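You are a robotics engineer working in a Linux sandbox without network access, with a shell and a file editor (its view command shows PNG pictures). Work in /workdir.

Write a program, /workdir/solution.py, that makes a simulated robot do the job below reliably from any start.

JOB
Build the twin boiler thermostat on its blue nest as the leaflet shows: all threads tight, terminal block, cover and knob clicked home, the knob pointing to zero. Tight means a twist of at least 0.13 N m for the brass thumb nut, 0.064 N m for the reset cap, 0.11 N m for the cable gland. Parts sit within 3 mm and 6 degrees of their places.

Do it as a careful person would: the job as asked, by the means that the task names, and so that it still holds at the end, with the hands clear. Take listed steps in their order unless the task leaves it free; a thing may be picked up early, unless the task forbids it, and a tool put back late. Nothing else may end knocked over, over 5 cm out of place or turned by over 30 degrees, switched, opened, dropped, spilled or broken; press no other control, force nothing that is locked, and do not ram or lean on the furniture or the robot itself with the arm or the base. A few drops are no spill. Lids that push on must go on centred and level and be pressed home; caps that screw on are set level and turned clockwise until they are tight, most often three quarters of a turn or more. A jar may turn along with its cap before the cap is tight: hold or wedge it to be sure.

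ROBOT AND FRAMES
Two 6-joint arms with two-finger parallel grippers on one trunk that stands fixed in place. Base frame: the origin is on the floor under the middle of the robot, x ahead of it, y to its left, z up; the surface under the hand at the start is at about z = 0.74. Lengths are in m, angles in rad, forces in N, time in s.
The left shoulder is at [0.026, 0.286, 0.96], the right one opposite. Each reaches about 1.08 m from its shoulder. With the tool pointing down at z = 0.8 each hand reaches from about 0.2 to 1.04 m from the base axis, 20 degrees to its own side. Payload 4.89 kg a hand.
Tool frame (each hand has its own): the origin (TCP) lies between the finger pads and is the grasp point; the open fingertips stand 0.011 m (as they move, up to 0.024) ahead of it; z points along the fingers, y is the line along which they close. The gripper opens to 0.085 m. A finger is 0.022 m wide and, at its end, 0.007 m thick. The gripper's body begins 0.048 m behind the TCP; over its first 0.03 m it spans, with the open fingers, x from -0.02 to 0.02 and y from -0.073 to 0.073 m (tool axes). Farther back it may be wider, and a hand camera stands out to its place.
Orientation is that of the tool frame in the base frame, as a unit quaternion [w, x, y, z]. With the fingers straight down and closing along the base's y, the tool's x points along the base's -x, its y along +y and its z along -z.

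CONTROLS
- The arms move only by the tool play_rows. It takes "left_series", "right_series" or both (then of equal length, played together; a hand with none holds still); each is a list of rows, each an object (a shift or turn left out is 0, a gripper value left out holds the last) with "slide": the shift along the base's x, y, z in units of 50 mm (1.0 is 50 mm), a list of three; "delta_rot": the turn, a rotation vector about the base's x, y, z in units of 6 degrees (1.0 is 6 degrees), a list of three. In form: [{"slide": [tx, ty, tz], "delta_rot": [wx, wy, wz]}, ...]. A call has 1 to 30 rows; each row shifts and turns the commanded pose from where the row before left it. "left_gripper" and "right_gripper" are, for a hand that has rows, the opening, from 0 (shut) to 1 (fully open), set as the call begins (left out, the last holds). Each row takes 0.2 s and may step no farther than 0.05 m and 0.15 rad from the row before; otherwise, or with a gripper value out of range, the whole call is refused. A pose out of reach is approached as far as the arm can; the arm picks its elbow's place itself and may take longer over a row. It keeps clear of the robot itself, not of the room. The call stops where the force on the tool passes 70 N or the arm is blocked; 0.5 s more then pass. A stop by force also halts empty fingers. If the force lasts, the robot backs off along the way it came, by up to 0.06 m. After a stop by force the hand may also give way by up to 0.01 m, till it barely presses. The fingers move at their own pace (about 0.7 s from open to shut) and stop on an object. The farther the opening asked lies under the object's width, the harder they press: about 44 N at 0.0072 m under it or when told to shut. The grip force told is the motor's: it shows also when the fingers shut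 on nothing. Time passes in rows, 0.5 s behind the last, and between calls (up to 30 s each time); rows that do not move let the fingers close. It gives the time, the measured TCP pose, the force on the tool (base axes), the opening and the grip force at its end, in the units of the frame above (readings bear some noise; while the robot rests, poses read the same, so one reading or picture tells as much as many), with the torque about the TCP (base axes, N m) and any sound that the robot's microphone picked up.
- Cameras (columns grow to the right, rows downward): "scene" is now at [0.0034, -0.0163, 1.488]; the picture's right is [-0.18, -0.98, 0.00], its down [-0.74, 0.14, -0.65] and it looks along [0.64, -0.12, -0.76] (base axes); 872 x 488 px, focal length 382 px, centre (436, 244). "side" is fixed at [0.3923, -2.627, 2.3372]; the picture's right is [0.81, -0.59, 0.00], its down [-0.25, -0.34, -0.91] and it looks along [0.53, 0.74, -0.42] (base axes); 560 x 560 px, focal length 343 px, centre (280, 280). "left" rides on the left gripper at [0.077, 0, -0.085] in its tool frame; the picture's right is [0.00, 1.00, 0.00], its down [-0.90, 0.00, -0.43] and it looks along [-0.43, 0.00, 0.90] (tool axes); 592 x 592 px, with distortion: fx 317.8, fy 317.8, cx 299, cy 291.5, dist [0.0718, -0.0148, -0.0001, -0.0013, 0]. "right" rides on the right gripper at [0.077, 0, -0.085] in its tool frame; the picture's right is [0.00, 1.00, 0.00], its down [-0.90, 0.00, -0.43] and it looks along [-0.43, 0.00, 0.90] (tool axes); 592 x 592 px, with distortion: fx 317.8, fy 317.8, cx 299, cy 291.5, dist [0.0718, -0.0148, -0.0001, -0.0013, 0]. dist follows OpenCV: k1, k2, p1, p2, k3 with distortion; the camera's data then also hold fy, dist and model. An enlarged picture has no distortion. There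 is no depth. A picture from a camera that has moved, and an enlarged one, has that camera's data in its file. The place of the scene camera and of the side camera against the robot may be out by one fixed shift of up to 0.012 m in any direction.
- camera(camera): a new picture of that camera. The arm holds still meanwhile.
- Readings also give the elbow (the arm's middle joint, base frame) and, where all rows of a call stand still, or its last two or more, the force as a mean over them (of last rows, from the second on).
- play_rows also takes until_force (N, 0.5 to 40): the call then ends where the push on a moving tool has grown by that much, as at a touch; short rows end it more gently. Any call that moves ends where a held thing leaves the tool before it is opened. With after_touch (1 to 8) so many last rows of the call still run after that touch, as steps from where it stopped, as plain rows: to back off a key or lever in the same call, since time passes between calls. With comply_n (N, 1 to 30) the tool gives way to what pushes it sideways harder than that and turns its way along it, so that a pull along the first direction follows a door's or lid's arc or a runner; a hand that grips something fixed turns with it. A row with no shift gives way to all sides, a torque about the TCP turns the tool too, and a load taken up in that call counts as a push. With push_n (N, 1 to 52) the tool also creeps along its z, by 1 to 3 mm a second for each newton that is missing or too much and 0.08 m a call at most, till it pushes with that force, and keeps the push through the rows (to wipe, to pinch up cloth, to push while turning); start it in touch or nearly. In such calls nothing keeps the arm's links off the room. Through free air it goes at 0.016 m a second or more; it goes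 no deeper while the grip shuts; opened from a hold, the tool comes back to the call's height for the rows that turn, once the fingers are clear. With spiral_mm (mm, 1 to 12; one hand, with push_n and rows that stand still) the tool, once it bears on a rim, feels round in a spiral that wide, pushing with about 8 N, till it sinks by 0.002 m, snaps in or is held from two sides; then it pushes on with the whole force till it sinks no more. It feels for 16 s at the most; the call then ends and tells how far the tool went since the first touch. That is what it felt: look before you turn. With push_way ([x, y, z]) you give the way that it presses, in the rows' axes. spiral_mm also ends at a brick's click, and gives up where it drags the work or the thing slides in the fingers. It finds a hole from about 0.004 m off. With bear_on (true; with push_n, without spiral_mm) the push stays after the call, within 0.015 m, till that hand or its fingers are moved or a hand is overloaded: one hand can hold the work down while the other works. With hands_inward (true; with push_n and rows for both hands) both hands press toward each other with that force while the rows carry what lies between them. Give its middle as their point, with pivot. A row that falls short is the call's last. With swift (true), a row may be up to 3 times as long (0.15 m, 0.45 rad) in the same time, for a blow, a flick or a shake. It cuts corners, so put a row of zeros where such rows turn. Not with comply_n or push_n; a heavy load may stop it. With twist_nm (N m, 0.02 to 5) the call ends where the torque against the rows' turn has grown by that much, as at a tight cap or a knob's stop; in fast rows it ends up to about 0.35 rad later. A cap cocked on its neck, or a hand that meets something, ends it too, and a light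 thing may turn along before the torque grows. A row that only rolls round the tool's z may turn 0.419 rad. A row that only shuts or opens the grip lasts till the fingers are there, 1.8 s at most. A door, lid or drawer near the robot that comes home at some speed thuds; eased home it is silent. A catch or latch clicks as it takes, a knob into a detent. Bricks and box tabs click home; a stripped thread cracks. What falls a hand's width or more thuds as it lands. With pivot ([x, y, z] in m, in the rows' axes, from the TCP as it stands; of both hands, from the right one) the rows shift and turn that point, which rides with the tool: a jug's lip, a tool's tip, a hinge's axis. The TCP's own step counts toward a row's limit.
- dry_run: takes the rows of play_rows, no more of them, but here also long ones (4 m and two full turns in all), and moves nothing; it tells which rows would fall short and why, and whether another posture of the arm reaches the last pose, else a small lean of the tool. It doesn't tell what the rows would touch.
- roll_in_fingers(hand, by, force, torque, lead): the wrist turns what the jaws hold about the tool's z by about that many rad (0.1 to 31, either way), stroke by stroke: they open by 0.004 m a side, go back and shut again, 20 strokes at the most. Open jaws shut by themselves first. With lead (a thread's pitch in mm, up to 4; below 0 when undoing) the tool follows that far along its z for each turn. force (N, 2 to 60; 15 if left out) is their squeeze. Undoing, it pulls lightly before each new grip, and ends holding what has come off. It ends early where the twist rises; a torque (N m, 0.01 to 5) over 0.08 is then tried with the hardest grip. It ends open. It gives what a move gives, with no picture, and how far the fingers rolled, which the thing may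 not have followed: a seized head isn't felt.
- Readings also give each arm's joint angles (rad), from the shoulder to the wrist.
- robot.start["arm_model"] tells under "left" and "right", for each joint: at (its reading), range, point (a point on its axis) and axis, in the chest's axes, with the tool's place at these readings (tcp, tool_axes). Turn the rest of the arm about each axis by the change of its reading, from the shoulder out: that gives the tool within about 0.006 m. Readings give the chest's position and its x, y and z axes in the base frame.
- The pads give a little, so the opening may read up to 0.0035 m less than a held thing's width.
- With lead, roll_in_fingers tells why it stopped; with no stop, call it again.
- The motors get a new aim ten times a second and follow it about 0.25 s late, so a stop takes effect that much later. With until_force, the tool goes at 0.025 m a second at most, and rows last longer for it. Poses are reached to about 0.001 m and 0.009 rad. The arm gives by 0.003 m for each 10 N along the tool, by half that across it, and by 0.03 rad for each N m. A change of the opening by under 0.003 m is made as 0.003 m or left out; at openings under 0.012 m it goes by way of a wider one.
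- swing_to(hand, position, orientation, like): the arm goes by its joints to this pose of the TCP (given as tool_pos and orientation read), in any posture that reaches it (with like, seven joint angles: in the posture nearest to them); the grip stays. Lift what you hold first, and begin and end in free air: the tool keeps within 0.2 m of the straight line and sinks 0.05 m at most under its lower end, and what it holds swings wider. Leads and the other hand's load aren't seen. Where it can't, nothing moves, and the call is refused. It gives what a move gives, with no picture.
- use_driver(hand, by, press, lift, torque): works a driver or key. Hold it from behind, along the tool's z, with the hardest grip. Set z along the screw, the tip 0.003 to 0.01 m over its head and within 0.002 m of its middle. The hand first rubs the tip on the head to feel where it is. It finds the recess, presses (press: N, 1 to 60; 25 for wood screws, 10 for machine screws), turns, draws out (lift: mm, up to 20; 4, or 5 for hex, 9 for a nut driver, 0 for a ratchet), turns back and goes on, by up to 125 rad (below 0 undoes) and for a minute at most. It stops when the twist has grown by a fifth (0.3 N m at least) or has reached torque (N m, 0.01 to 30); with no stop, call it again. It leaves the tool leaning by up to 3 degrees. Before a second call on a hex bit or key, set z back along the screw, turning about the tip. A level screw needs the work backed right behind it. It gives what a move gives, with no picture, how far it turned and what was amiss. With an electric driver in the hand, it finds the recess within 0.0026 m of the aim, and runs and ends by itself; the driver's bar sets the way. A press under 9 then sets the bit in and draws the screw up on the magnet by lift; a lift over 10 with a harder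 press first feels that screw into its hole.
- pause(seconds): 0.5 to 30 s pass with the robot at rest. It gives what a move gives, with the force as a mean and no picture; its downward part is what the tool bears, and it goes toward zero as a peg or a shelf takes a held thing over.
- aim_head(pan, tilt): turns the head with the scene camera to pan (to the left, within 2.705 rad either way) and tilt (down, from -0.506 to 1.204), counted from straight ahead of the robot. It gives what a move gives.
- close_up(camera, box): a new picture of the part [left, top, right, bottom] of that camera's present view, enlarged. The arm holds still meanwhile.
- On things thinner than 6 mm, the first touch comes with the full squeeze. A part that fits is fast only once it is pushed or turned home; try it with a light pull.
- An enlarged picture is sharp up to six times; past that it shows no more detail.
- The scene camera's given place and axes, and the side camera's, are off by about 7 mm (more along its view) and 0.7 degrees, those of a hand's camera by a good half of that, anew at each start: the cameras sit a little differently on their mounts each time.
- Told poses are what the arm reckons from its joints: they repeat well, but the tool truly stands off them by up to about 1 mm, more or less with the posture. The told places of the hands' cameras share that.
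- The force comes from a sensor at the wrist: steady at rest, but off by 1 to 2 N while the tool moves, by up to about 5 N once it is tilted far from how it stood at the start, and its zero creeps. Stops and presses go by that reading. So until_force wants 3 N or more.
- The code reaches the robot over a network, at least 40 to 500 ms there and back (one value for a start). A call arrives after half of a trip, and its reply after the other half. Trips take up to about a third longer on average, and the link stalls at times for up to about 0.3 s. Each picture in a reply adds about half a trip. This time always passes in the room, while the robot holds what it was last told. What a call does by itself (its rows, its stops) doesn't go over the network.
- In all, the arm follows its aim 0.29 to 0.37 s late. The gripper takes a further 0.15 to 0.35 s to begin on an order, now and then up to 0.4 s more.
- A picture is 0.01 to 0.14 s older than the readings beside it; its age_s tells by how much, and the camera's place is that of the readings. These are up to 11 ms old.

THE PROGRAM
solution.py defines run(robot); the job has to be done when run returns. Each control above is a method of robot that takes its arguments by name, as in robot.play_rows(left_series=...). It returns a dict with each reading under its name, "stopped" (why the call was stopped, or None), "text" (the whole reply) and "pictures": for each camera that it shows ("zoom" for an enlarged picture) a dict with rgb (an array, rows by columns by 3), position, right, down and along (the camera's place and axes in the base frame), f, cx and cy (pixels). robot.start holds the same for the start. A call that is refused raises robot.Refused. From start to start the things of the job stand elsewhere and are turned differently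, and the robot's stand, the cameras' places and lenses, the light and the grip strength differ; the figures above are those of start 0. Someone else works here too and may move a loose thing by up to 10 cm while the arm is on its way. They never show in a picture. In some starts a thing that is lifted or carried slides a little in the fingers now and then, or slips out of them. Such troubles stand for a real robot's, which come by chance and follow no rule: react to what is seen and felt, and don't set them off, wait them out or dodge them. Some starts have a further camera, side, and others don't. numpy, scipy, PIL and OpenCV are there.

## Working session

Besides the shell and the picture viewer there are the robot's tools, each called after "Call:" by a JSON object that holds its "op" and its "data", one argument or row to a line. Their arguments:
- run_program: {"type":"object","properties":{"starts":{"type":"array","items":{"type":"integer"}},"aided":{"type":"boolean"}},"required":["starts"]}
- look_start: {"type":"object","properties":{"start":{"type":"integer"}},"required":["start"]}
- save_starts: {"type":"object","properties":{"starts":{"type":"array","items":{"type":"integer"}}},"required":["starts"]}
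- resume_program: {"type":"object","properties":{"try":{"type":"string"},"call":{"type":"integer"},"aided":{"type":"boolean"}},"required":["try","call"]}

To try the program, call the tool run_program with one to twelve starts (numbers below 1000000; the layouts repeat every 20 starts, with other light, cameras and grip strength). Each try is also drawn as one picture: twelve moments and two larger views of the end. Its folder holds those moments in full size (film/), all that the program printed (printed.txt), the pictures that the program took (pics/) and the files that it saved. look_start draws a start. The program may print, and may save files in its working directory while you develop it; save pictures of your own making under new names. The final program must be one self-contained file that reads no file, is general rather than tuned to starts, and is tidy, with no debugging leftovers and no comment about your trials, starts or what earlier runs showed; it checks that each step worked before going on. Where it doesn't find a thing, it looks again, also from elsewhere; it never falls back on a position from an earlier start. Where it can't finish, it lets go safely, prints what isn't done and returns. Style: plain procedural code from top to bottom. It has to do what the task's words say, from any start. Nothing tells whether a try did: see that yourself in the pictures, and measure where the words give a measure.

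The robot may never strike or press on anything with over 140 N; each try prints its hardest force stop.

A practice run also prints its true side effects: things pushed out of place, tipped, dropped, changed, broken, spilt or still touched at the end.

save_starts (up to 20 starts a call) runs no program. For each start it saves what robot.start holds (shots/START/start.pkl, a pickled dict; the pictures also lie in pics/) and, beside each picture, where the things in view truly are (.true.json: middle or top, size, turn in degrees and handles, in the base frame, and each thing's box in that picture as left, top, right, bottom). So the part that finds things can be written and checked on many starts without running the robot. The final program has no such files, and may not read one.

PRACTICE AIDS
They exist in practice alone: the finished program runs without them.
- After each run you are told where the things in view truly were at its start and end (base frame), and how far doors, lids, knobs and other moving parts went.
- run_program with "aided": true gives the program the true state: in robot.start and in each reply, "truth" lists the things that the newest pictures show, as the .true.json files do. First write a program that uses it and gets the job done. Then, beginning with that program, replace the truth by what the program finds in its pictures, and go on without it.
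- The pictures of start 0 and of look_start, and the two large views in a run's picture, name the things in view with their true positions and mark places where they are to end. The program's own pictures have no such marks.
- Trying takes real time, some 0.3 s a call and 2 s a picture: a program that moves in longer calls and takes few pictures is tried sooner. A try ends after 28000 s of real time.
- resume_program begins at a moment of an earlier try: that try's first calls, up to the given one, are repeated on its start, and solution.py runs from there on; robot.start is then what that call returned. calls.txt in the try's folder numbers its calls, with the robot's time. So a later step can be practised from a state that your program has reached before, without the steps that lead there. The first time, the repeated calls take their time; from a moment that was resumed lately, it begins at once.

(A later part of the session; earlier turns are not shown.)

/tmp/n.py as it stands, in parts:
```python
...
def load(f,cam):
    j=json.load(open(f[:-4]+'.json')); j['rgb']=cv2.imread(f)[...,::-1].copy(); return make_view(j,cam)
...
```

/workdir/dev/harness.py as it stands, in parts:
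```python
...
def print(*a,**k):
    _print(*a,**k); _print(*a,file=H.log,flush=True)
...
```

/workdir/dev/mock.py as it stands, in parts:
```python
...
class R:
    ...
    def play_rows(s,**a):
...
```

```bash
cd /workdir; cat src/40_arm.py; cat dev/sheet.py
```

```text
# ---------------------------------------------------------------- the arms

SIDE = {'left': 1, 'right': -1}
UPPER_ARM, FOREARM, WRIST_OFFSET, WRIST_DROP, TOOL_LENGTH = 0.425, 0.392, 0.134, 0.1, 0.242
ARM_RADIUS, FULL_GAP = 0.06, 85.0
DOWN = np.diag([-1.0, 1.0, -1.0])
CAMERA_MOUNT = frame(turn([0, -np.radians(25.5), 0]) @ turn([0, 0, np.pi / 2]), (0.077, 0, -0.085))
MOUNT_ERROR = {'scene': np.eye(4), 'left': np.eye(4), 'right': np.eye(4)}

cell = SimpleNamespace(robot=None, reading={}, sounds=[], doubts=[], table=0.74, nest=None, fixtures={}, walls=[], parts=[],
                       held=None, working='right', looks=0,
                       drift={hand: np.zeros(3) for hand in SIDE}, offset={hand: np.zeros(3) for hand in SIDE},
                       bend={hand: np.zeros(2) for hand in SIDE})


def arm_base(hand):
    return np.array([0.06, 0.42 * SIDE[hand], 0.96])


def dot(a, b):
    return np.sum(a * b, axis=-1)


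def posture(hand, tools):
    """For a stack of tool poses: joint angles, whether the arm gets there, and balls that cover its forearm and wrist."""
    side, x, z = SIDE[hand], tools[:, :3, 0], tools[:, :3, 2]
    wrist = tools[:, :3, 3] - TOOL_LENGTH * z - arm_base(hand)
    reach = np.hypot(wrist[:, 0], wrist[:, 1])
    pan = np.arctan2(wrist[:, 1], wrist[:, 0]) + side * np.arcsin(np.minimum(WRIST_OFFSET / reach, 1))
    out = np.column_stack([np.cos(pan), np.sin(pan), 0 * pan])
    across = np.cross(UP, out)
    drop = unit(np.cross(z, across))
    knuckle = wrist - WRIST_DROP * drop
    bend = (dot(knuckle, out) ** 2 + knuckle[:, 2] ** 2 - UPPER_ARM ** 2 - FOREARM ** 2) / (2 * UPPER_ARM * FOREARM)
    elbow = np.arccos(np.clip(bend, -1, 1))
    lift = np.arctan2(dot(knuckle, out), knuckle[:, 2]) - np.arctan2(FOREARM * np.sin(elbow), UPPER_ARM + FOREARM * np.cos(elbow))
    pitch, lean = np.arctan2(-drop[:, 2], dot(drop, out)), np.arcsin(np.clip(dot(z, across), -1, 1))
    roll = np.arctan2(dot(np.cross(-drop, x), z), -dot(drop, x))
    able = (bend < 0.975) & (elbow < 2.76) & (reach > 0.25) & (np.abs(roll) < 2.9) & (np.abs(lean) < 1.15) & (np.abs(pitch) < 1.35)
    forearm = out * np.sin(lift + elbow)[:, None] + UP * np.cos(lift + elbow)[:, None]
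    balls = [wrist + k * z for k in (-0.01, 0.04, 0.08)] + [knuckle + k * side * across for k in (0, 0.06, 0.135)] \
        + [knuckle + 0.127 * side * across - k * forearm for k in (0.08, 0.16, 0.24)] + [(wrist + knuckle) / 2]
    return np.column_stack([pan, lift, elbow, pitch, lean, roll]), able, np.stack(balls, axis=1) + arm_base(hand)


def tool_axes(joints):
    """The tool's orientations for a stack of joint angles."""
    angles = np.column_stack([joints[:, 0], joints[:, 3], joints[:, 4], -joints[:, 5]])
    return (Rotation.from_euler('ZYX', angles[:, :3]) * Rotation.from_euler('z', angles[:, 3:])).as_matrix() @ DOWN


def bent(hand, pose, errors):
    """Where the tool truly is at this told pose, if the two joints that lean and pitch it are off by these angles."""
    across, wrist = turn(UP * posture(hand, pose[None])[0][0, 0])[:, 1], apply(pose, -TOOL_LENGTH * UP)
    swing = turn(errors[0] * unit(np.cross(pose[:3, 2], across)) + errors[1] * across)
    return frame(swing @ pose[:3, :3], wrist + swing @ (pose[:3, 3] - wrist))


def fingertip(gap):
    """How far the fingertips stand ahead of the tool's origin at this opening (mm)."""
    return np.sqrt(57.15 ** 2 - (gap / 2 - 6) ** 2) - 32.95


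def gripper_boxes(gap, closed=None):
    """Boxes (x0, x1, y0, y1, z0, z1 in mm) over one half of the gripper, as it closes from gap to closed."""
    closed = gap if closed is None else closed
    inner, outer, tip = closed / 2, gap / 2, max(fingertip(gap), fingertip(closed))
    return np.array([[-11, 11, inner, outer + 7.5, tip - 40, tip],
                     [-8, 8, inner + 7, outer + 14, tip - 40, tip - 5.5],
                     [-15, 15, max(inner - 2, 0), outer + 23, tip - 54, tip - 36],
                     [-19.5, 19.5, max(inner - 12, 0), min(outer + 38, 74), -60, tip - 44],
                     [-15, 15, 20, min(outer + 54, 75), -60, tip - 56],
                     [-20, 20, 0, 75, -102, -48],
                     [-38, 38, 0, 38, -150, -98],
                     [-58, -35, 0, 22, -120, -82],
                     [30, 66, 0, 12, -140, -100],
                     [64, 99, 0, 17, -122, -84]])


@lru_cache(maxsize=None)
def gripper_shape(gap, count=None):
    return shape(16, *[box(x0, x1, *sorted((s * y0, s * y1)), z0, z1, 'dark')
                       for x0, x1, y0, y1, z0, z1 in gripper_boxes(gap)[:count] for s in (-1, 1)])


def order(name, **arguments):
    """One call to the robot; its readings and sounds are kept."""
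    reply = getattr(cell.robot, name)(**arguments)
    cell.reading.update(reply)
    cell.sounds.append(str(reply.get('heard', '')))
    return reply


def tool(hand):
    """The tool's pose, brought in line with the place last told for its camera."""
    w, x, y, z = cell.reading[hand + '_orientation']
    told = frame(Rotation.from_quat([x, y, z, w]).as_matrix(), cell.reading[hand + '_tool_pos'])
    return shifted(bent(hand, told, cell.bend[hand]), cell.drift[hand])


def finger_gap(hand):
    return cell.reading[hand + '_finger_gap'] / MM


def play(hand, poses, gap=None, **options):
    """Take the tool through these poses, one to a row. Tells whether it got to the last."""
    poses = [tool(hand)] + list(poses)
    rows = [{'slide': ((b[:3, 3] - a[:3, 3]) / 0.05).tolist(),
             'delta_rot': (np.degrees(rotvec(b[:3, :3] @ a[:3, :3].T)) / 6).tolist()} for a, b in zip(poses, poses[1:])]
    if gap is not None:
        options[hand + '_gripper'] = float(np.clip(gap / FULL_GAP, 0, 1))
    for first in range(0, len(rows), 30):
        stopped = order('play_rows', **{hand + '_series': rows[first:first + 30]}, **options)['stopped']
        error = inverse(poses[min(first + 30, len(rows))]) @ tool(hand)
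        if stopped or np.linalg.norm(error[:3, 3]) > 5 * MM or np.linalg.norm(rotvec(error[:3, :3])) > 0.06:
            return False
    return True


def line(start, goal, step=0.045):
    shift, swing = goal[:3, 3] - start[:3, 3], rotvec(goal[:3, :3] @ start[:3, :3].T)
    count = int(max(np.linalg.norm(shift) / step, np.linalg.norm(swing) / 0.14)) + 1
    return [frame(turn(swing * k) @ start[:3, :3], start[:3, 3] + shift * k) for k in np.arange(1, count + 1) / count]


def move(hand, goal, step=0.045, gap=None, **options):
    return play(hand, line(tool(hand), goal, step), gap, **options)


def set_gap(hand, gap):
    return play(hand, [tool(hand)], gap)


# ---------------------------------------------------------------- travelling over the bench

GRID, GRID_CORNER, GRID_SIZE = 0.005, np.array([-0.2, -1.4]), np.array([400, 560])
LOWEST_FLIGHT, FLIGHT_MARGIN = 0.075, 0.02


def obstacles(*ignored):
    """Everything known to stand on the bench, as (model, pose) pairs."""
    loose = [(part.kind.model, part.pose) for part in cell.parts
             if part.pose is not None and part is not cell.held and not any(part is other for other in ignored)]
    return list(cell.fixtures.values()) + cell.walls + loose


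@lru_cache(maxsize=None)
def room_shape(reach, height):
    return shape(12, box(-reach, reach, -reach, reach, 0, height, 'bench'))


def flight_maps():
    """Height maps of what the hand has to stay above: the obstacles, and wherever a large part that is lost may have got to."""
    things = obstacles()
    for part in cell.parts:
        model = part.kind.model
        if part.pose is None and part.last is not None and model.radius > 0.05:
            height = min(apply(part.last, model.corners)[:, 2].max() - cell.table, 2 * model.radius)
            things.append((room_shape(100 + round(model.radius / MM), round(height / MM)),
                           frame(pos=(*apply(part.last, model.middle)[:2], cell.table))))
    return skylines(things, FLIGHT_MARGIN)


def grid_index(points):
    index = np.clip(((points[..., :2] - GRID_CORNER) / GRID).astype(int), 0, GRID_SIZE - 1)
    return index[..., 0], index[..., 1]


def widened(heights, width):
    size = 2 * round(width / GRID) + 1
    return cv2.dilate(heights, cv2.getStructuringElement(cv2.MORPH_ELLIPSE, (size, size)))


def skylines(things, margin):
    """Height maps of these things: one widened by the margin for the hand, one rounded off as well for the arm's balls."""
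    heights, radius = np.full(GRID_SIZE, cell.table, np.float32), margin + ARM_RADIUS
    for model, pose in things:
        points = apply(pose, model.cloud)
        np.maximum.at(heights, grid_index(points), points[:, 2])
    rounded = [widened(heights, wide * radius) - low * radius for wide, low in ((0.6, 0), (0.8, 0.2), (0.92, 0.4), (1, 0.6))]
    return widened(heights, margin), np.max(rounded, axis=0)


def hand_points(hand, gap):
    """Points over the gripper and what it holds, in the tool's frame."""
    points = gripper_shape(round(gap)).cloud
    if cell.held is not None and cell.held.hand == hand:
        cloud = cell.held.kind.model.cloud
        points = np.concatenate([points, apply(cell.held.in_hand, cloud[::len(cloud) // 300 + 1])])
    return points


def lift_needed(hand, poses, points, maps):
    """How far each pose has to rise to clear the height maps."""
    balls = posture(hand, poses)[2]
    world = points @ poses[:, :3, :3].transpose(0, 2, 1) + poses[:, None, :3, 3]
    for_hand = np.maximum(maps[0][grid_index(world)] + FLIGHT_MARGIN, cell.table + LOWEST_FLIGHT) - world[..., 2]
    for_arm = maps[1][grid_index(balls)] + FLIGHT_MARGIN + ARM_RADIUS - balls[..., 2]
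    return np.maximum(np.maximum(for_hand.max(axis=1), for_arm.max(axis=1)), 0)


def clear_pose(hand, pose, way, gap, least=0.03, maps=None):
    """The nearest pose along way at which the hand is above everything, or None if the arm doesn't get there."""
    poses = np.array([shifted(pose, way * k) for k in np.arange(least, 0.3, 0.005)])
    good = np.flatnonzero((lift_needed(hand, poses, hand_points(hand, gap), maps or flight_maps()) == 0) & posture(hand, poses)[1])
    return poses[good[0]] if len(good) else None


def sweep(hand, start, goal):
    """Poses close together along a straight line, with the wrist's joints turning evenly."""
    first, last = posture(hand, np.array([start, goal]))[0]
    count = int(max(np.linalg.norm(goal[:3, 3] - start[:3, 3]) / 0.012, np.abs(last - first)[[0, 3, 4, 5]].sum() / 0.04)) + 2
    share = np.linspace(0, 1, count)[:, None]
    poses = np.tile(np.eye(4), (count, 1, 1))
    poses[:, :3, :3] = tool_axes(first + share * (last - first))
    poses[:, :3, 3] = start[:3, 3] + share * (goal[:3, 3] - start[:3, 3])
    return poses


def arch(heights):
    """The lowest profile over these heights that has no dip."""
    return np.minimum(np.maximum.accumulate(heights), np.maximum.accumulate(heights[::-1])[::-1])


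def in_rows(poses, step):
    """Thin dense poses out to rows that gather speed and slow down again."""
    turns = np.einsum('nij,nij->n', poses[1:, :3, :3], poses[:-1, :3, :3])
    effort = np.maximum(np.linalg.norm(np.diff(poses[:, :3, 3], axis=0), axis=1) / step,
                        np.arccos(np.clip((turns - 1) / 2, -1, 1)) / 0.14)
    done = np.concatenate([[0], np.cumsum(effort + 1e-9)])
    steps = np.ones(int(done[-1]) + 2)
    steps[[0, -1]] = 0.5
    rows = []
    for place in np.interp(np.cumsum(steps) / steps.sum() * done[-1], done, np.arange(len(poses))):
        index = min(int(place), len(poses) - 2)
        a, b, share = poses[index], poses[index + 1], place - index
        rows.append(frame(turn(share * rotvec(b[:3, :3] @ a[:3, :3].T)) @ a[:3, :3], a[:3, 3] + share * (b[:3, 3] - a[:3, 3])))
    return rows


def route(hand, start, goal, gap):
    """Rows up from start, over everything on the bench, and down to goal; None if there is no way."""
    maps, points = flight_maps(), hand_points(hand, gap)
    middle = (start[:3, 3] + goal[:3, 3]) / 2
    nearer = middle - 0.15 * unit((middle - arm_base(hand)) * [1, 1, 0])
    detours = ([], [frame(start[:3, :3], goal[:3, 3])], [frame(goal[:3, :3], start[:3, 3])],
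               [frame(start[:3, :3], nearer), frame(goal[:3, :3], nearer)])
    ways = []
    for detour in detours:
        stops = [start, *detour, goal]
        poses = np.concatenate([sweep(hand, a, b) for a, b in zip(stops, stops[1:])])
        poses[:, 2, 3] = arch(poses[:, 2, 3] + lift_needed(hand, poses, points, maps))
        joints, able, _ = posture(hand, poses)
        if (able | (joints[:, 2] > 0.03) & (joints[:, 2] < 2.8) & (np.abs(joints[:, 5]) < 3)).all():
            rows = in_rows(np.concatenate([[start], poses, [goal]]), 0.046)
            stretched = joints[:, 2].min() < 0.15
            ways.append((len(rows) + 60 * poses[:, 2, 3].max() + 100 * stretched, rows))
            if not stretched and poses[:, 2, 3].max() < max(start[2, 3], goal[2, 3], cell.table + 0.15) + 0.03:
                break
    return min(ways, key=lambda way: way[0])[1] if ways else None


def park_pose(hand):
    return frame(DOWN, (0.42, 0.62 * SIDE[hand], 1.1))


def travel(hand, goal, gap=None):
    """Bring a hand to goal through free air, with the other hand out of its way. Tells whether it got there."""
    if cell.working not in (None, hand):
        idle, cell.working = cell.working, None
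        if not travel(idle, park_pose(idle)) and not travel(idle, park_pose(idle)):
            return False
    cell.working = hand
    rows = route(hand, tool(hand), goal, max(finger_gap(hand), gap or 0))
    return rows is not None and play(hand, rows, gap)


# ---------------------------------------------------------------- taking pictures


def hand_picture(hand, column, row, half):
    """An enlarged picture of the hand camera's view around this pixel."""
    half = np.clip(half, 49.5, 296)
    column, row = np.clip([column, row], half, 592 - half)
    reply = order('close_up', camera=hand, box=[float(v) for v in (column - half, row - half, column + half, row + half)])
    view = make_view(reply['pictures']['zoom'], hand)
    view.tool = shifted(bent(hand, view.told @ inverse(CAMERA_MOUNT), cell.bend[hand]), cell.offset[hand])
    view.told = view.tool @ CAMERA_MOUNT
    cell.drift[hand] = cell.drift[hand] + view.tool[:3, 3] - tool(hand)[:3, 3]
    view.blockers = [(gripper_shape(round(finger_gap(hand)), 6), view.tool)]
    if cell.held is not None and cell.held.hand == hand:
        view.blockers.append((cell.held.kind.model, view.tool @ cell.held.in_hand))
    return view


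def picture_of(hand, points, margin):
    """An enlarged picture that holds these points and a margin around them."""
    local = apply(inverse(tool(hand) @ CAMERA_MOUNT @ MOUNT_ERROR[hand]), points)
    depth = np.maximum(local[:, 2:], 0.02)
    slopes = np.clip(local[:, :2] / depth, -1, 1)
    uv = (299, 291.5) + 317.8 * slopes * (1 + 0.065 * np.sum(slopes ** 2, axis=1, keepdims=True))
    low, high = (uv - 317.8 * margin / depth).min(axis=0), (uv + 317.8 * margin / depth).max(axis=0)
    return hand_picture(hand, *(low + high) / 2, (high - low).max() / 2)


def viewpoint(hand, target, distance, heading, slant):
    """The tool pose whose camera sees target from that distance, looking along heading, slant away from straight down."""
    sight = turn([0, 0, heading]) @ [np.sin(slant), 0, -np.cos(slant)]
    right = turn([0, 0, heading]) @ [0, -1, 0]
    axes = np.column_stack([right, np.cross(sight, right), sight]) @ turn([-0.26, 0, 0])
    return frame(axes, target - distance * sight) @ inverse(CAMERA_MOUNT)


def good_viewpoint(hand, target, distance, heading, slant):
    """The first of some viewpoints near the one asked for that the arm gets to without touching anything."""
    changes = [(1, 0, 0, 0), (1, 0, -0.17, 0), (1.15, 0, -0.17, 0), (1, 0.45, -0.1, 0), (1, -0.45, -0.1, 0), (0.88, 0, -0.17, 0),
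               (1, 0, -0.17, 0.08), (1, 0.45, -0.1, 0.08), (1, -0.45, -0.1, 0.08), (1.3, 0, -0.3, 0)]
    home = unit((arm_base(hand) - target) * [1, 1, 0])
    poses = np.array([viewpoint(hand, target + nearer * home, distance * scale, heading + swing, slant + tip)
                      for scale, swing, tip, nearer in changes])
    clear = lift_needed(hand, poses, hand_points(hand, FULL_GAP), flight_maps()) == 0
    good = np.flatnonzero(posture(hand, poses)[1] & clear)
    return poses[good[0]] if len(good) else None
import sys,cv2,numpy as np,glob
def sheet(ims,out,cols,size=None,labels=None):
    if size: ims=[cv2.resize(i,(size,int(size*i.shape[0]/i.shape[1])),interpolation=cv2.INTER_AREA if size<i.shape[1] else cv2.INTER_CUBIC) for i in ims]
    H=max(i.shape[0] for i in ims); W=max(i.shape[1] for i in ims)
    rows=(len(ims)+cols-1)//cols; S=np.zeros((rows*H,cols*W,3),'u1')
    for k,i in enumerate(ims):
        y,x=k//cols*H,k%cols*W; S[y:y+i.shape[0],x:x+i.shape[1]]=i
        if labels is not None: cv2.putText(S,str(labels[k]),(x+3,y+15),0,0.5,(0,255,255),1,cv2.LINE_AA)
    cv2.imwrite(out,S,[cv2.IMWRITE_JPEG_QUALITY,92])
if __name__=='__main__':
    run,cols,size=sys.argv[1],int(sys.argv[2]),int(sys.argv[3])
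    ids=[]
    for a in sys.argv[4:]:
        if '-' in a: x,y=a.split('-'); ids+=range(int(x),int(y)+1)
        else: ids.append(int(a))
    d=glob.glob(f'/workdir/runs/{run}*')[0]
    F=sorted(glob.glob(f'{d}/pics/*_zoom.png')); sheet([cv2.imread(F[i]) for i in ids],'/workdir/view/s.jpg',cols,size,ids)
```

```bash
cd /workdir; ls runs/019_start66/pics | tail -12; ls runs/019_start66/pics | grep zoom.png | wc -l; cat $(ls runs/019_start66/pics/*zoom.json | tail -1) | head -c 900; echo; grep -c close_up runs/019_start66/calls.txt; awk '$4=="close_up"{n++; if($2>480) printf "%d:%s@%s ", n-1,$1,$2}' runs/019_start66/calls.txt; echo; awk '$4=="close_up"{n++; if($2>225&&$2<345) printf "%d:%s@%s ", n-1,$1,$2}' runs/019_start68/calls.txt
```

```text
362_zoom.json
362_zoom.png
365_zoom.json
365_zoom.png
368_zoom.json
368_zoom.png
372_zoom.json
372_zoom.png
375_zoom.json
375_zoom.png
380_zoom.json
380_zoom.png
135
{"position": [0.4247, 0.2116, 0.8918], "right": [-0.7043, -0.7099, -0.0061], "down": [-0.5813, 0.5817, -0.5689], "along": [0.4075, -0.3972, -0.8224], "f": 1200.3, "cx": 275.1, "cy": 212.5, "age_s": 0.043}
135
116:283@486.5 117:285@496.7 118:288@500.5 119:294@513.2 120:296@516.5 121:298@520.9 122:300@524.9 123:303@548.3 124:306@552.2 125:309@556.4 126:312@564.3 127:315@568.0 128:320@575.1 129:322@588.2 130:325@593.0 131:328@597.1 132:331@606.5 133:334@610.3 134:339@616.8 
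55:125@225.2 56:128@228.3 57:129@228.6 58:134@238.5 59:136@247.4 60:139@251.0 61:142@255.0 62:145@261.7 63:146@262.1 64:149@265.1 65:150@265.4 66:155@275.4 67:157@280.4 68:160@283.7 69:163@287.1 70:170@301.1 71:172@304.2 72:174@308.4 73:176@312.2 74:179@331.1 75:181@335.1 76:183@340.9 
```

```bash
cd /workdir; python3 dev/sheet.py 019_start66 5 300 115-134; cp view/s.jpg view/s66.jpg; python3 dev/sheet.py 019_start68 5 300 62-76; cp view/s.jpg view/s68.jpg
python3 - <<'E'
import json,glob
for run,ids in (('019_start66',range(117,135)),('019_start68',range(63,74))):
    F=sorted(glob.glob(f'/workdir/runs/{run}/pics/*_zoom.json'))
    for i in ids:
        d=json.load(open(F[i])); print(run[-2:],i,d['position'],d['along'],d['right'])
E
```

```text
66 117 [0.5026, 0.2531, 0.8664] [0.862, 0.0976, -0.4975] [-0.1158, 0.9933, -0.0057]
66 118 [0.5503, 0.257, 0.8138] [0.8196, 0.0948, -0.5652] [-0.1156, 0.9933, -0.001]
66 119 [0.5758, 0.4019, 1.0206] [0.1729, -0.239, -0.9555] [-0.8025, -0.5967, 0.0041]
66 120 [0.7589, 0.4405, 1.0015] [-0.176, -0.3565, -0.9176] [-0.8897, 0.4564, -0.0067]
66 121 [0.7442, 0.178, 1.0439] [-0.0755, 0.1039, -0.9917] [0.798, 0.6027, 0.0024]
66 122 [0.5023, 0.1436, 0.9813] [0.3902, 0.2922, -0.8731] [0.5948, -0.8039, -0.0032]
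66 123 [0.5096, 0.2411, 0.875] [0.8169, 0.1092, -0.5663] [-0.1312, 0.9914, 0.0018]
66 124 [0.545, 0.2469, 0.8151] [0.8182, 0.0961, -0.5669] [-0.1221, 0.9925, -0.0078]
66 125 [0.552, 0.247, 0.802] [0.8175, 0.1015, -0.5669] [-0.1225, 0.9925, 0.0009]
66 126 [0.8393, -0.4678, 0.9469] [0.005, 0.5645, -0.8254] [1.0, -0.0066, 0.0015]
66 127 [0.8389, -0.4679, 0.8786] [0.0044, 0.5645, -0.8255] [1.0, -0.0057, 0.0014]
66 128 [0.8383, -0.528, 0.9044] [0.0037, 0.5647, -0.8253] [1.0, -0.0047, 0.0013]
66 129 [0.8382, -0.2425, 0.878] [0.0023, -0.8234, -0.5674] [0.9999, 0.0064, -0.0053]
66 130 [0.839, -0.2742, 0.8159] [-0.0071, -0.8273, -0.5616] [1.0, -0.0108, 0.0034]
66 131 [0.8398, -0.2821, 0.8043] [-0.0124, -0.823, -0.5679] [0.9999, -0.0112, -0.0054]
66 132 [0.4504, 0.1891, 0.9465] [0.3974, -0.4008, -0.8255] [-0.7097, -0.7045, 0.0004]
66 133 [0.4486, 0.1888, 0.8789] [0.4083, -0.4039, -0.8186] [-0.7038, -0.7104, -0.0005]
66 134 [0.4247, 0.2116, 0.8918] [0.4075, -0.3972, -0.8224] [-0.7043, -0.7099, -0.0061]
68 63 [0.6969, 0.3693, 1.0274] [0.0102, -0.5719, -0.8203] [-0.9999, -0.0002, -0.0124]
68 64 [0.6982, 0.3695, 1.01] [0.0101, -0.5719, -0.8202] [-0.9999, -0.0001, -0.0123]
68 65 [0.6982, 0.3695, 1.0101] [0.0101, -0.5719, -0.8202] [-0.9999, -0.0001, -0.0123]
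68 66 [0.6975, 0.4296, 0.9761] [0.0095, -0.5727, -0.8197] [-0.9999, 0.0001, -0.0116]
68 67 [0.6234, 0.3191, 0.9825] [0.4252, 0.0059, -0.9051] [-0.0014, 1.0, 0.0058]
68 68 [0.6222, 0.3184, 0.9369] [0.4306, 0.0051, -0.9025] [-0.0021, 1.0, 0.0046]
68 69 [0.6229, 0.3188, 0.9229] [0.423, -0.0024, -0.9062] [-0.0026, 1.0, -0.0039]
68 70 [0.5771, 0.3619, 1.0204] [0.1776, -0.2346, -0.9557] [-0.8, -0.6, -0.0012]
68 71 [0.762, 0.4007, 1.0015] [-0.1795, -0.3505, -0.9192] [-0.8912, 0.4536, 0.001]
68 72 [0.7449, 0.1385, 1.0444] [-0.0808, 0.1131, -0.9903] [0.8019, 0.5975, 0.0028]
68 73 [0.5063, 0.1049, 0.9815] [0.3802, 0.293, -0.8773] [0.6032, -0.7976, -0.005]
```

View /workdir/view/s66.jpg

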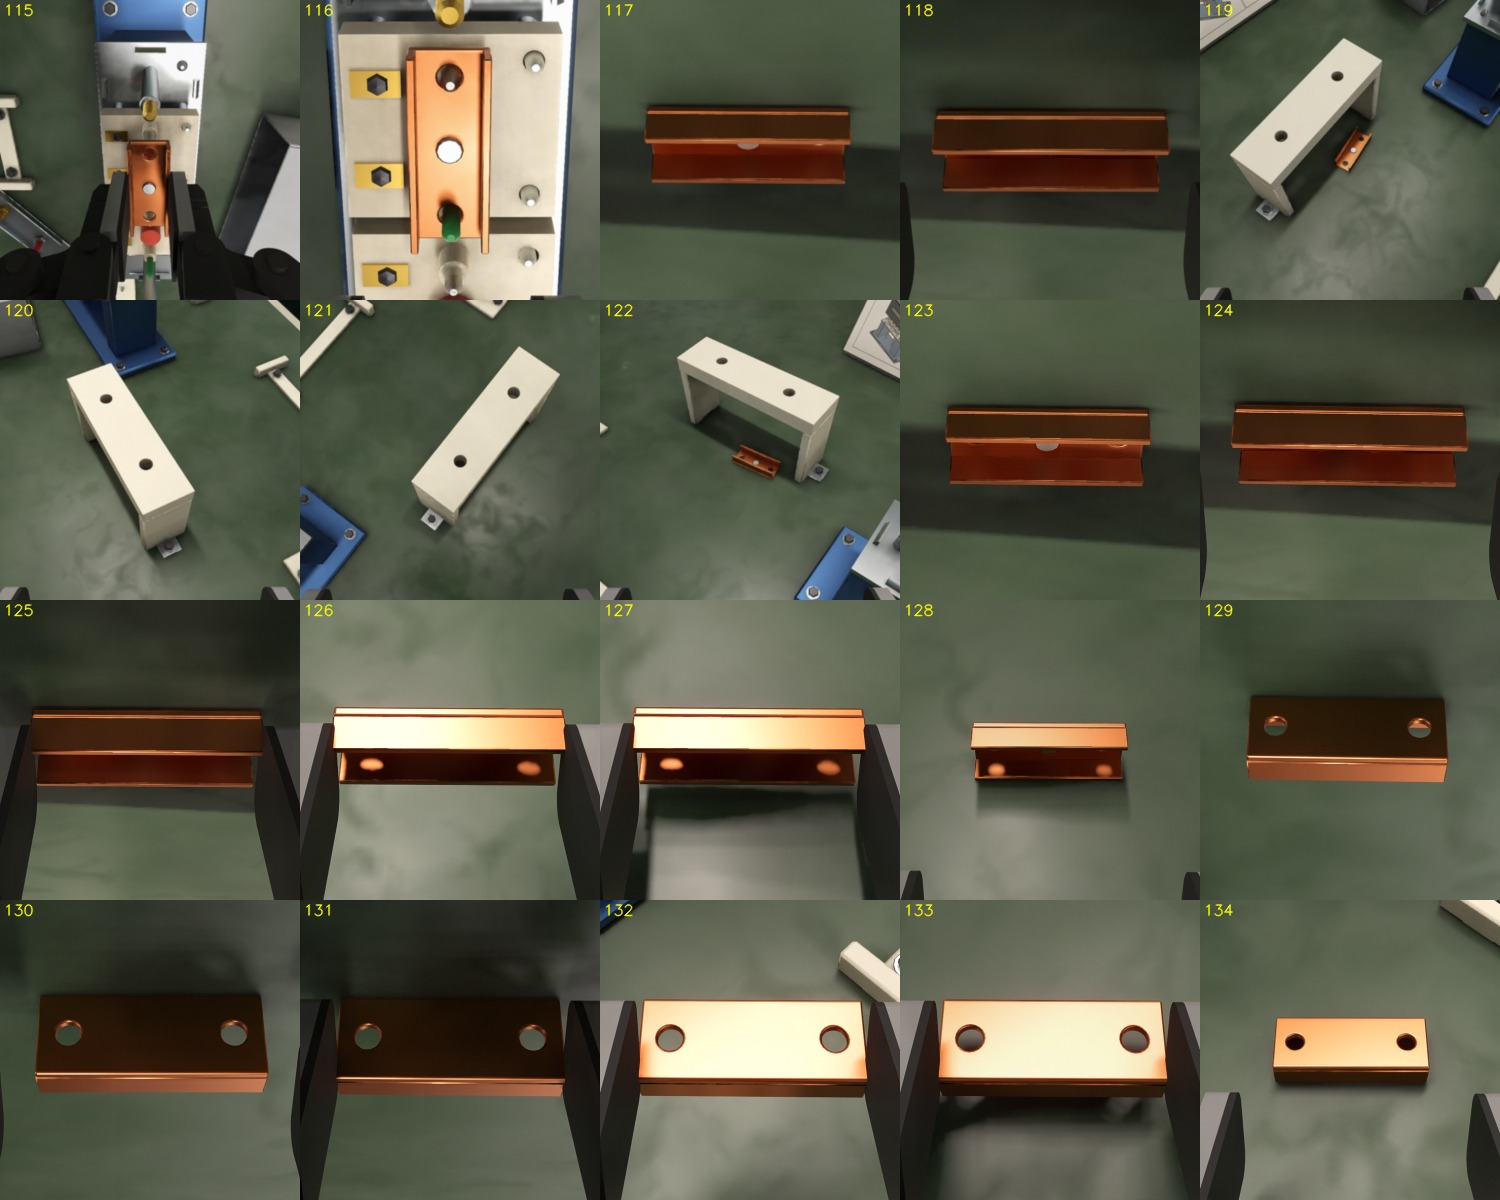

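View /workdir/view/s68.jpg

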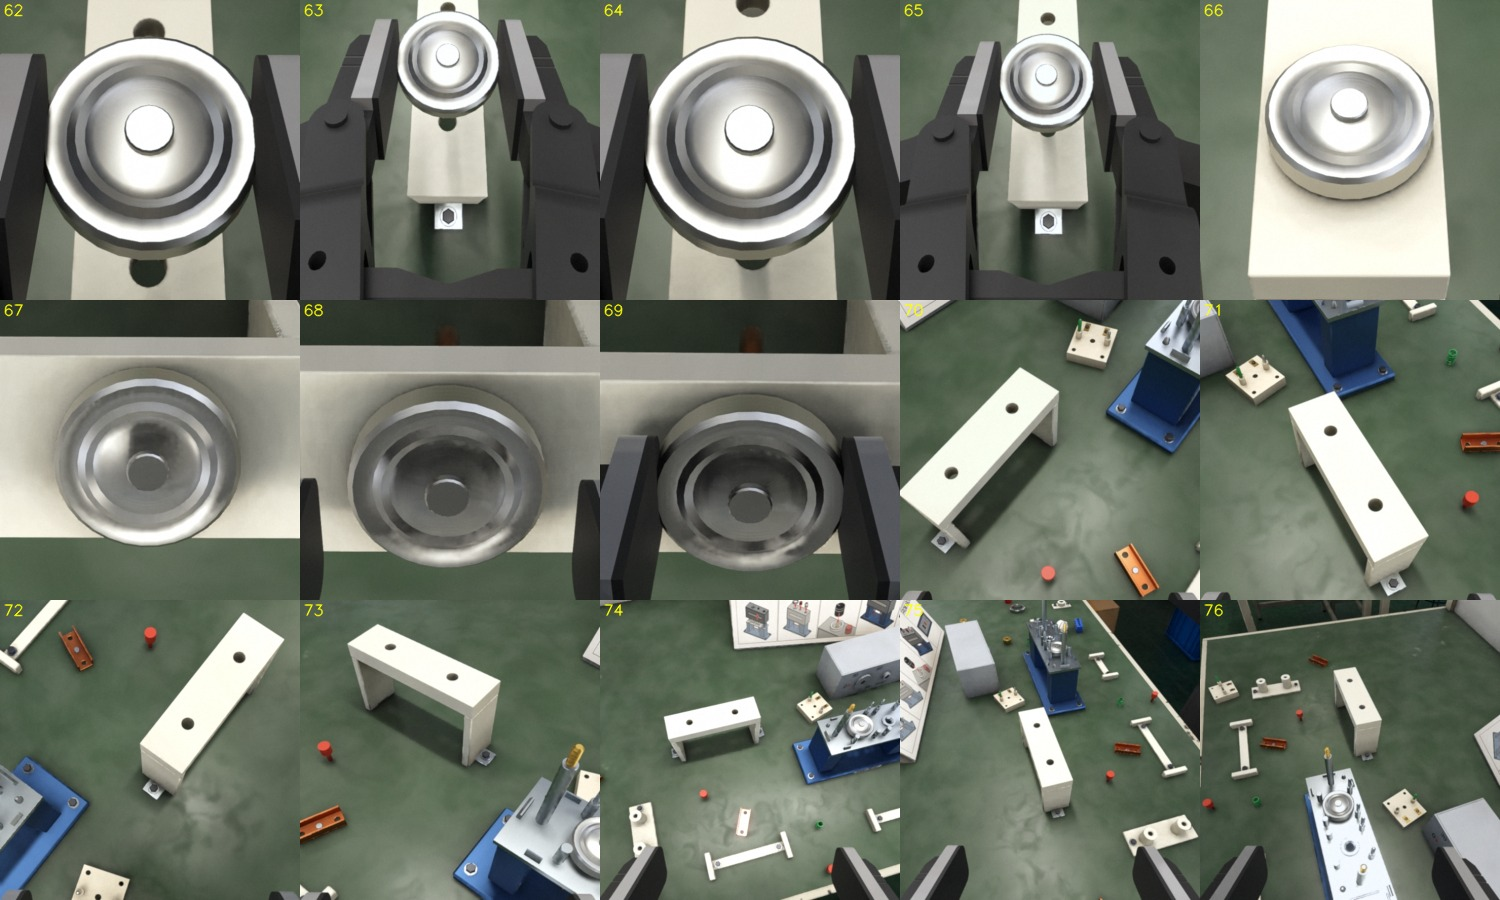

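```bash
cd /workdir; cp solution.py keep/solution019.py; cat > solution.py <<'E'
def run(robot):
    print({k:v for k,v in robot.start.items() if k not in ('pictures','arm_model','truth')})
    for i in range(14):
        r = robot.camera(camera='scene')
        print(r['t'], r.get('heard'), [(t['name'], t.get('middle')) for t in r.get('truth', []) if 'sensor' in t['name']])
E
```

```text
(no output)
```

Call:
{"op": "resume_program", "data": {
  "try": "019_start68",
  "call": 165,
  "aided": true
}}

```text
start 68: the program crashed; ended at 291 s after 1 calls; force stops 0; side effects: tw sensor0 on the floor; picture: runs/020_start68/film.png
truly, at the start (base frame, m): thermostat chassis middle [0.495, 0.285, 0.783], turned -90.0 degrees; bulb sensor middle [0.81, 0.386, 0.751], turned -119.0 degrees; ceramic switch deck middle [0.464, 0.452, 0.755], turned 106.0 degrees; push pin middle [0.605, 0.329, 0.75], turned 117.0 degrees; copper contact blade middle [0.678, 0.512, 0.744], turned -51.0 degrees; return spring middle [0.511, 0.165, 0.747], turned 30.0 degrees; bulb sensor middle [0.603, 0.187, 0.755], turned -155.0 degrees; ceramic switch deck middle [0.721, 0.095, 0.755], turned 19.0 degrees; push pin middle [0.444, 0.175, 0.75], turned 169.0 degrees; copper contact blade middle [0.547, 0.279, 0.744], turned 155.0 degrees; return spring middle [0.635, -0.097, 0.747], turned 66.0 degrees; spindle bridge middle [0.539, 0.088, 0.768], turned 5.0 degrees; dial bezel middle [0.623, -0.286, 0.744], turned 178.0 degrees; terminal block middle [0.491, -0.138, 0.748], turned -11.0 degrees; brass thumb nut middle [0.683, -0.123, 0.745], turned 1.0 degrees; brass thumb nut middle [0.778, -0.244, 0.745], turned -3.0 degrees
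truly, at the end (base frame, m): thermostat chassis middle [0.62, 0.05, 0.845], turned -90.0 degrees; bulb sensor middle [0.529, 0.273, 0.776], turned 75.0 degrees; ceramic switch deck middle [0.464, 0.452, 0.755], turned 106.0 degrees; push pin middle [0.605, 0.329, 0.75], turned 117.0 degrees; copper contact blade middle [0.678, 0.512, 0.744], turned -51.0 degrees; return spring middle [0.511, 0.165, 0.747], turned 30.0 degrees; bulb sensor middle [0.62, 0.086, 0.791], turned -82.0 degrees; ceramic switch deck middle [0.721, 0.095, 0.755], turned 19.0 degrees; push pin middle [0.444, 0.175, 0.75], turned 169.0 degrees; copper contact blade middle [0.547, 0.279, 0.744], turned 155.0 degrees; spindle bridge middle [0.572, -0.41, 0.758], turned 0.0 degrees; dial bezel middle [0.623, -0.286, 0.744], turned 178.0 degrees; terminal block middle [0.491, -0.138, 0.748], turned -11.0 degrees; brass thumb nut middle [0.683, -0.123, 0.745], turned 1.0 degrees; brass thumb nut middle [0.778, -0.244, 0.745], turned -3.0 degrees; thermostat cover middle [0.771, -0.03, 0.769], turned -86.0 degrees
held thing left the tool; the commanded pose is now the measured one', 'text': "t: 291.0\nleft_tool_pos: [0.6744, 0.2339, 0.9248]\nleft_orientation: [-0.003, 0.239, 0.971, 0.002]\nleft_ft_force: [-0.2, 0.6, 0.5]\nleft_wrist_torque: [-0.08, -0.03, 0.0]\nleft_finger_gap: 0.0\nleft_gripper_force: 40.4\nleft_joint angles: [0.086, 0.436, 0.0, 1.604, 2.035, 1.576, -0.398]\nleft_elbow: [0.2391, 0.398, 1.3451]\nright_tool_pos: [0.4191, -0.6187, 1.1016]\nright_orientation: [-0.001, -0.001, 1.0, 0.0]\nright_ft_force: [-0.1, -0.4, -0.1]\nright_wrist_torque: [0.06, -0.02, 0.02]\nright_finger_gap: 0.0372\nright_gripper_force: 0.0\nright_joint angles: [-0.838, -0.243, 0.0, 1.887, 1.642, 1.573, -0.84]\nright_elbow: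 [-0.0032, -0.3391, 1.372]\nleft joints allow a turn about the tool's z of: [2.618, -3.316]\nchest position: [0.0, 0.0001, 0.96]\nchest axes: [[1.0, 0.0001, 0.0], [-0.0001, 1.0, 0.0], [0.0, 0.0, 1.0]]\nhead pan, tilt: [-0.028, 0.88]\nstopped in row 5 (left hand): the held thing left the tool; the commanded pose is now the measured one", 't': 291.0, 'left_tool_pos': [0.6744, 0.2339, 0.9248], 'left_orientation': [-0.003, 0.239, 0.971, 0.002], 'left_ft_force': [-0.2, 0.6, 0.5], 'left_wrist_torque': [-0.08, -0.03, 0.0], 'left_finger_gap': 0.0, 'left_gripper_force': 40.4, 'left_joint angles': [0.086, 0.436, 0.0, 1.604, 2.035, 1.576, -0.398], 'left_elbow': [0.2391, 0.398, 1.3451], 'right_tool_pos': [0.4191, -0.6187, 1.1016], 'right_orientation': [-0.001, -0.001, 1.0, 0.0], 'right_ft_force': [-0.1, -0.4, -0.1], 'right_wrist_torque': [0.06, -0.02, 0.02], 'right_finger_gap': 0.0372, 'right_gripper_force': 0.0, 'right_joint angles': [-0.838, -0.243, 0.0, 1.887, 1.642, 1.573, -0.84], 'right_elbow': [-0.0032, -0.3391, 1.372], "left joints allow a turn about the tool's z of": [2.618, -3.316], 'chest position': [0.0, 0.0001, 0.96], 'chest axes': [[1.0, 0.0001, 0.0], [-0.0001, 1.0, 0.0], [0.0, 0.0, 1.0]], 'head pan, tilt': [-0.028, 0.88], 'stopped in row 5 (left hand)': 'the held thing left the tool; the commanded pose is now the measured one'}
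Traceback (most recent call last):
  File "solution.py", line 5, in run
    print(r['t'], r.get('heard'), [(t['name'], t.get('middle')) for t in r.get('truth', []) if 'sensor' in t['name']])
          ~^^^^^
KeyError: 't'
```

```bash
cd /workdir; cat > solution.py <<'E'
def show(tag, r):
    print(tag, {k: v for k, v in r.items() if k.startswith('stopped') or k in ('right_tool_pos', 'right_orientation', 'right_ft_force', 'right_joint angles', 'right_elbow', 'left_tool_pos', 'left_joint angles', 'left_elbow')})
def run(robot):
    print(robot.start['text'])
    for name, slide in (('up', [0, 0, 0.5]), ('ahead', [0.5, 0, 0]), ('right', [0, -0.5, 0]), ('up', [0, 0, 0.5])):
        print('DRY', name, robot.dry_run(right_series=[{'slide': slide}] * 2)['text'])
        show(name, robot.play_rows(right_series=[{'slide': slide}] * 2))
E
```

```text
(no output)
```

Call:
{"op": "resume_program", "data": {
  "try": "019_start66",
  "call": 340
}}

```text
start 66: the program ran to its end; ended at 624 s after 8 calls; force stops 0; side effects: none; picture: runs/021_start66/film.png
truly, at the start (base frame, m): thermostat chassis middle [0.746, 0.439, 0.775], turned -137.0 degrees; bulb sensor middle [0.48, 0.313, 0.756], turned -18.0 degrees; ceramic switch deck middle [0.492, 0.504, 0.755], turned 47.0 degrees; push pin middle [0.647, 0.166, 0.75], turned -15.0 degrees; copper contact blade middle [0.612, 0.346, 0.744], turned 178.0 degrees; return spring middle [0.606, -0.092, 0.747], turned -85.0 degrees; bulb sensor middle [0.612, 0.223, 0.751], turned -141.0 degrees; ceramic switch deck middle [0.493, 0.158, 0.755], turned -125.0 degrees; push pin middle [0.614, 0.291, 0.75], turned -153.0 degrees; copper contact blade middle [0.672, 0.271, 0.744], turned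 96.0 degrees; return spring middle [0.58, -0.389, 0.747], turned -121.0 degrees; spindle bridge middle [0.494, -0.051, 0.758], turned -51.0 degrees; dial bezel middle [0.513, -0.179, 0.744], turned 173.0 degrees; terminal block middle [0.86, -0.248, 0.748], turned -65.0 degrees; brass thumb nut middle [0.731, -0.23, 0.745], turned -57.0 degrees; brass thumb nut middle [0.689, -0.181, 0.745], turned -39.0 degrees
truly, at the end (base frame, m): 
.14]
right_finger_gap: 0.05
right_gripper_force: 0.0
right_joint angles: [1.091, 1.049, 0.0, 1.124, 1.702, 2.548, -1.014]
right_elbow: [0.224, -0.0903, 1.172]
right hand out of reach, approached as far as the arm can: row 1 (row 1: the arm would meet the other arm; short by 0.021 m and 0.0 rad)
right joints allow a turn about the tool's z of: [4.014, -1.92]
chest position: [0.0, 0.0001, 0.9599]
chest axes: [[1.0, 0.0, 0.0], [0.0, 1.0, 0.0], [0.0, 0.0, 1.0]]
head pan, tilt: [0.119, 0.864]
DRY up right hand would fall short: row 1, 2 (row 1: the arm would meet the other arm; short by 0.024 m and 0.0 rad; no clear posture reaches the last pose from here; it does with the tool turned by [0.07, 0.192, -0.157] rad about the base axes)
up {'stopped': None, 'left_tool_pos': [0.4201, 0.6186, 1.1005], 'left_joint angles': [-0.838, -0.243, 0.0, 1.89, 1.646, 1.569, -0.829], 'left_elbow': [-0.003, 0.339, 1.3731], 'right_tool_pos': [0.4509, 0.1876, 0.7854], 'right_orientation': [0.187, 0.8, -0.33, 0.464], 'right_ft_force': [0.1, 2.4, 0.9], 'right_joint angles': [1.091, 1.047, 0.0, 1.124, 1.7, 2.548, -1.014], 'right_elbow': [0.2228, -0.0899, 1.1721]}
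DRY ahead every row is in reach
ahead {'stopped': None, 'left_tool_pos': [0.4202, 0.6186, 1.1006], 'left_joint angles': [-0.838, -0.243, 0.0, 1.89, 1.646, 1.569, -0.829], 'left_elbow': [-0.003, 0.339, 1.3731], 'right_tool_pos': [0.5006, 0.1882, 0.7858], 'right_orientation': [0.188, 0.8, -0.33, 0.464], 'right_ft_force': [0.3, 1.5, 0.9], 'right_joint angles': [1.037, 1.089, 0.0, 1.054, 1.745, 2.571, -1.103], 'right_elbow': [0.2459, -0.0921, 1.1571]}
DRY right every row is in reach
right {'stopped': None, 'left_tool_pos': [0.4202, 0.6187, 1.1005], 'left_joint angles': [-0.838, -0.243, 0.0, 1.89, 1.646, 1.567, -0.829], 'left_elbow': [-0.003, 0.339, 1.3731], 'right_tool_pos': [0.5007, 0.1383, 0.7859], 'right_orientation': [0.187, 0.8, -0.33, 0.464], 'right_ft_force': [0.2, 2.1, 1.0], 'right_joint angles': [1.004, 0.993, 0.0, 1.276, 1.927, 2.585, -1.166], 'right_elbow': [0.2459, -0.1159, 1.192]}
DRY up every row is in reach
up {'stopped': None, 'left_tool_pos': [0.4202, 0.6187, 1.1004], 'left_joint angles': [-0.838, -0.243, 0.0, 1.89, 1.646, 1.569, -0.829], 'left_elbow': [-0.003, 0.339, 1.3731], 'right_tool_pos': [0.5005, 0.138, 0.8354], 'right_orientation': [0.188, 0.8, -0.33, 0.464], 'right_ft_force': [0.5, 2.4, 1.1], 'right_joint angles': [1.004, 0.918, 0.0, 1.274, 1.848, 2.583, -1.166], 'right_elbow': [0.236, -0.1319, 1.218]}
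```

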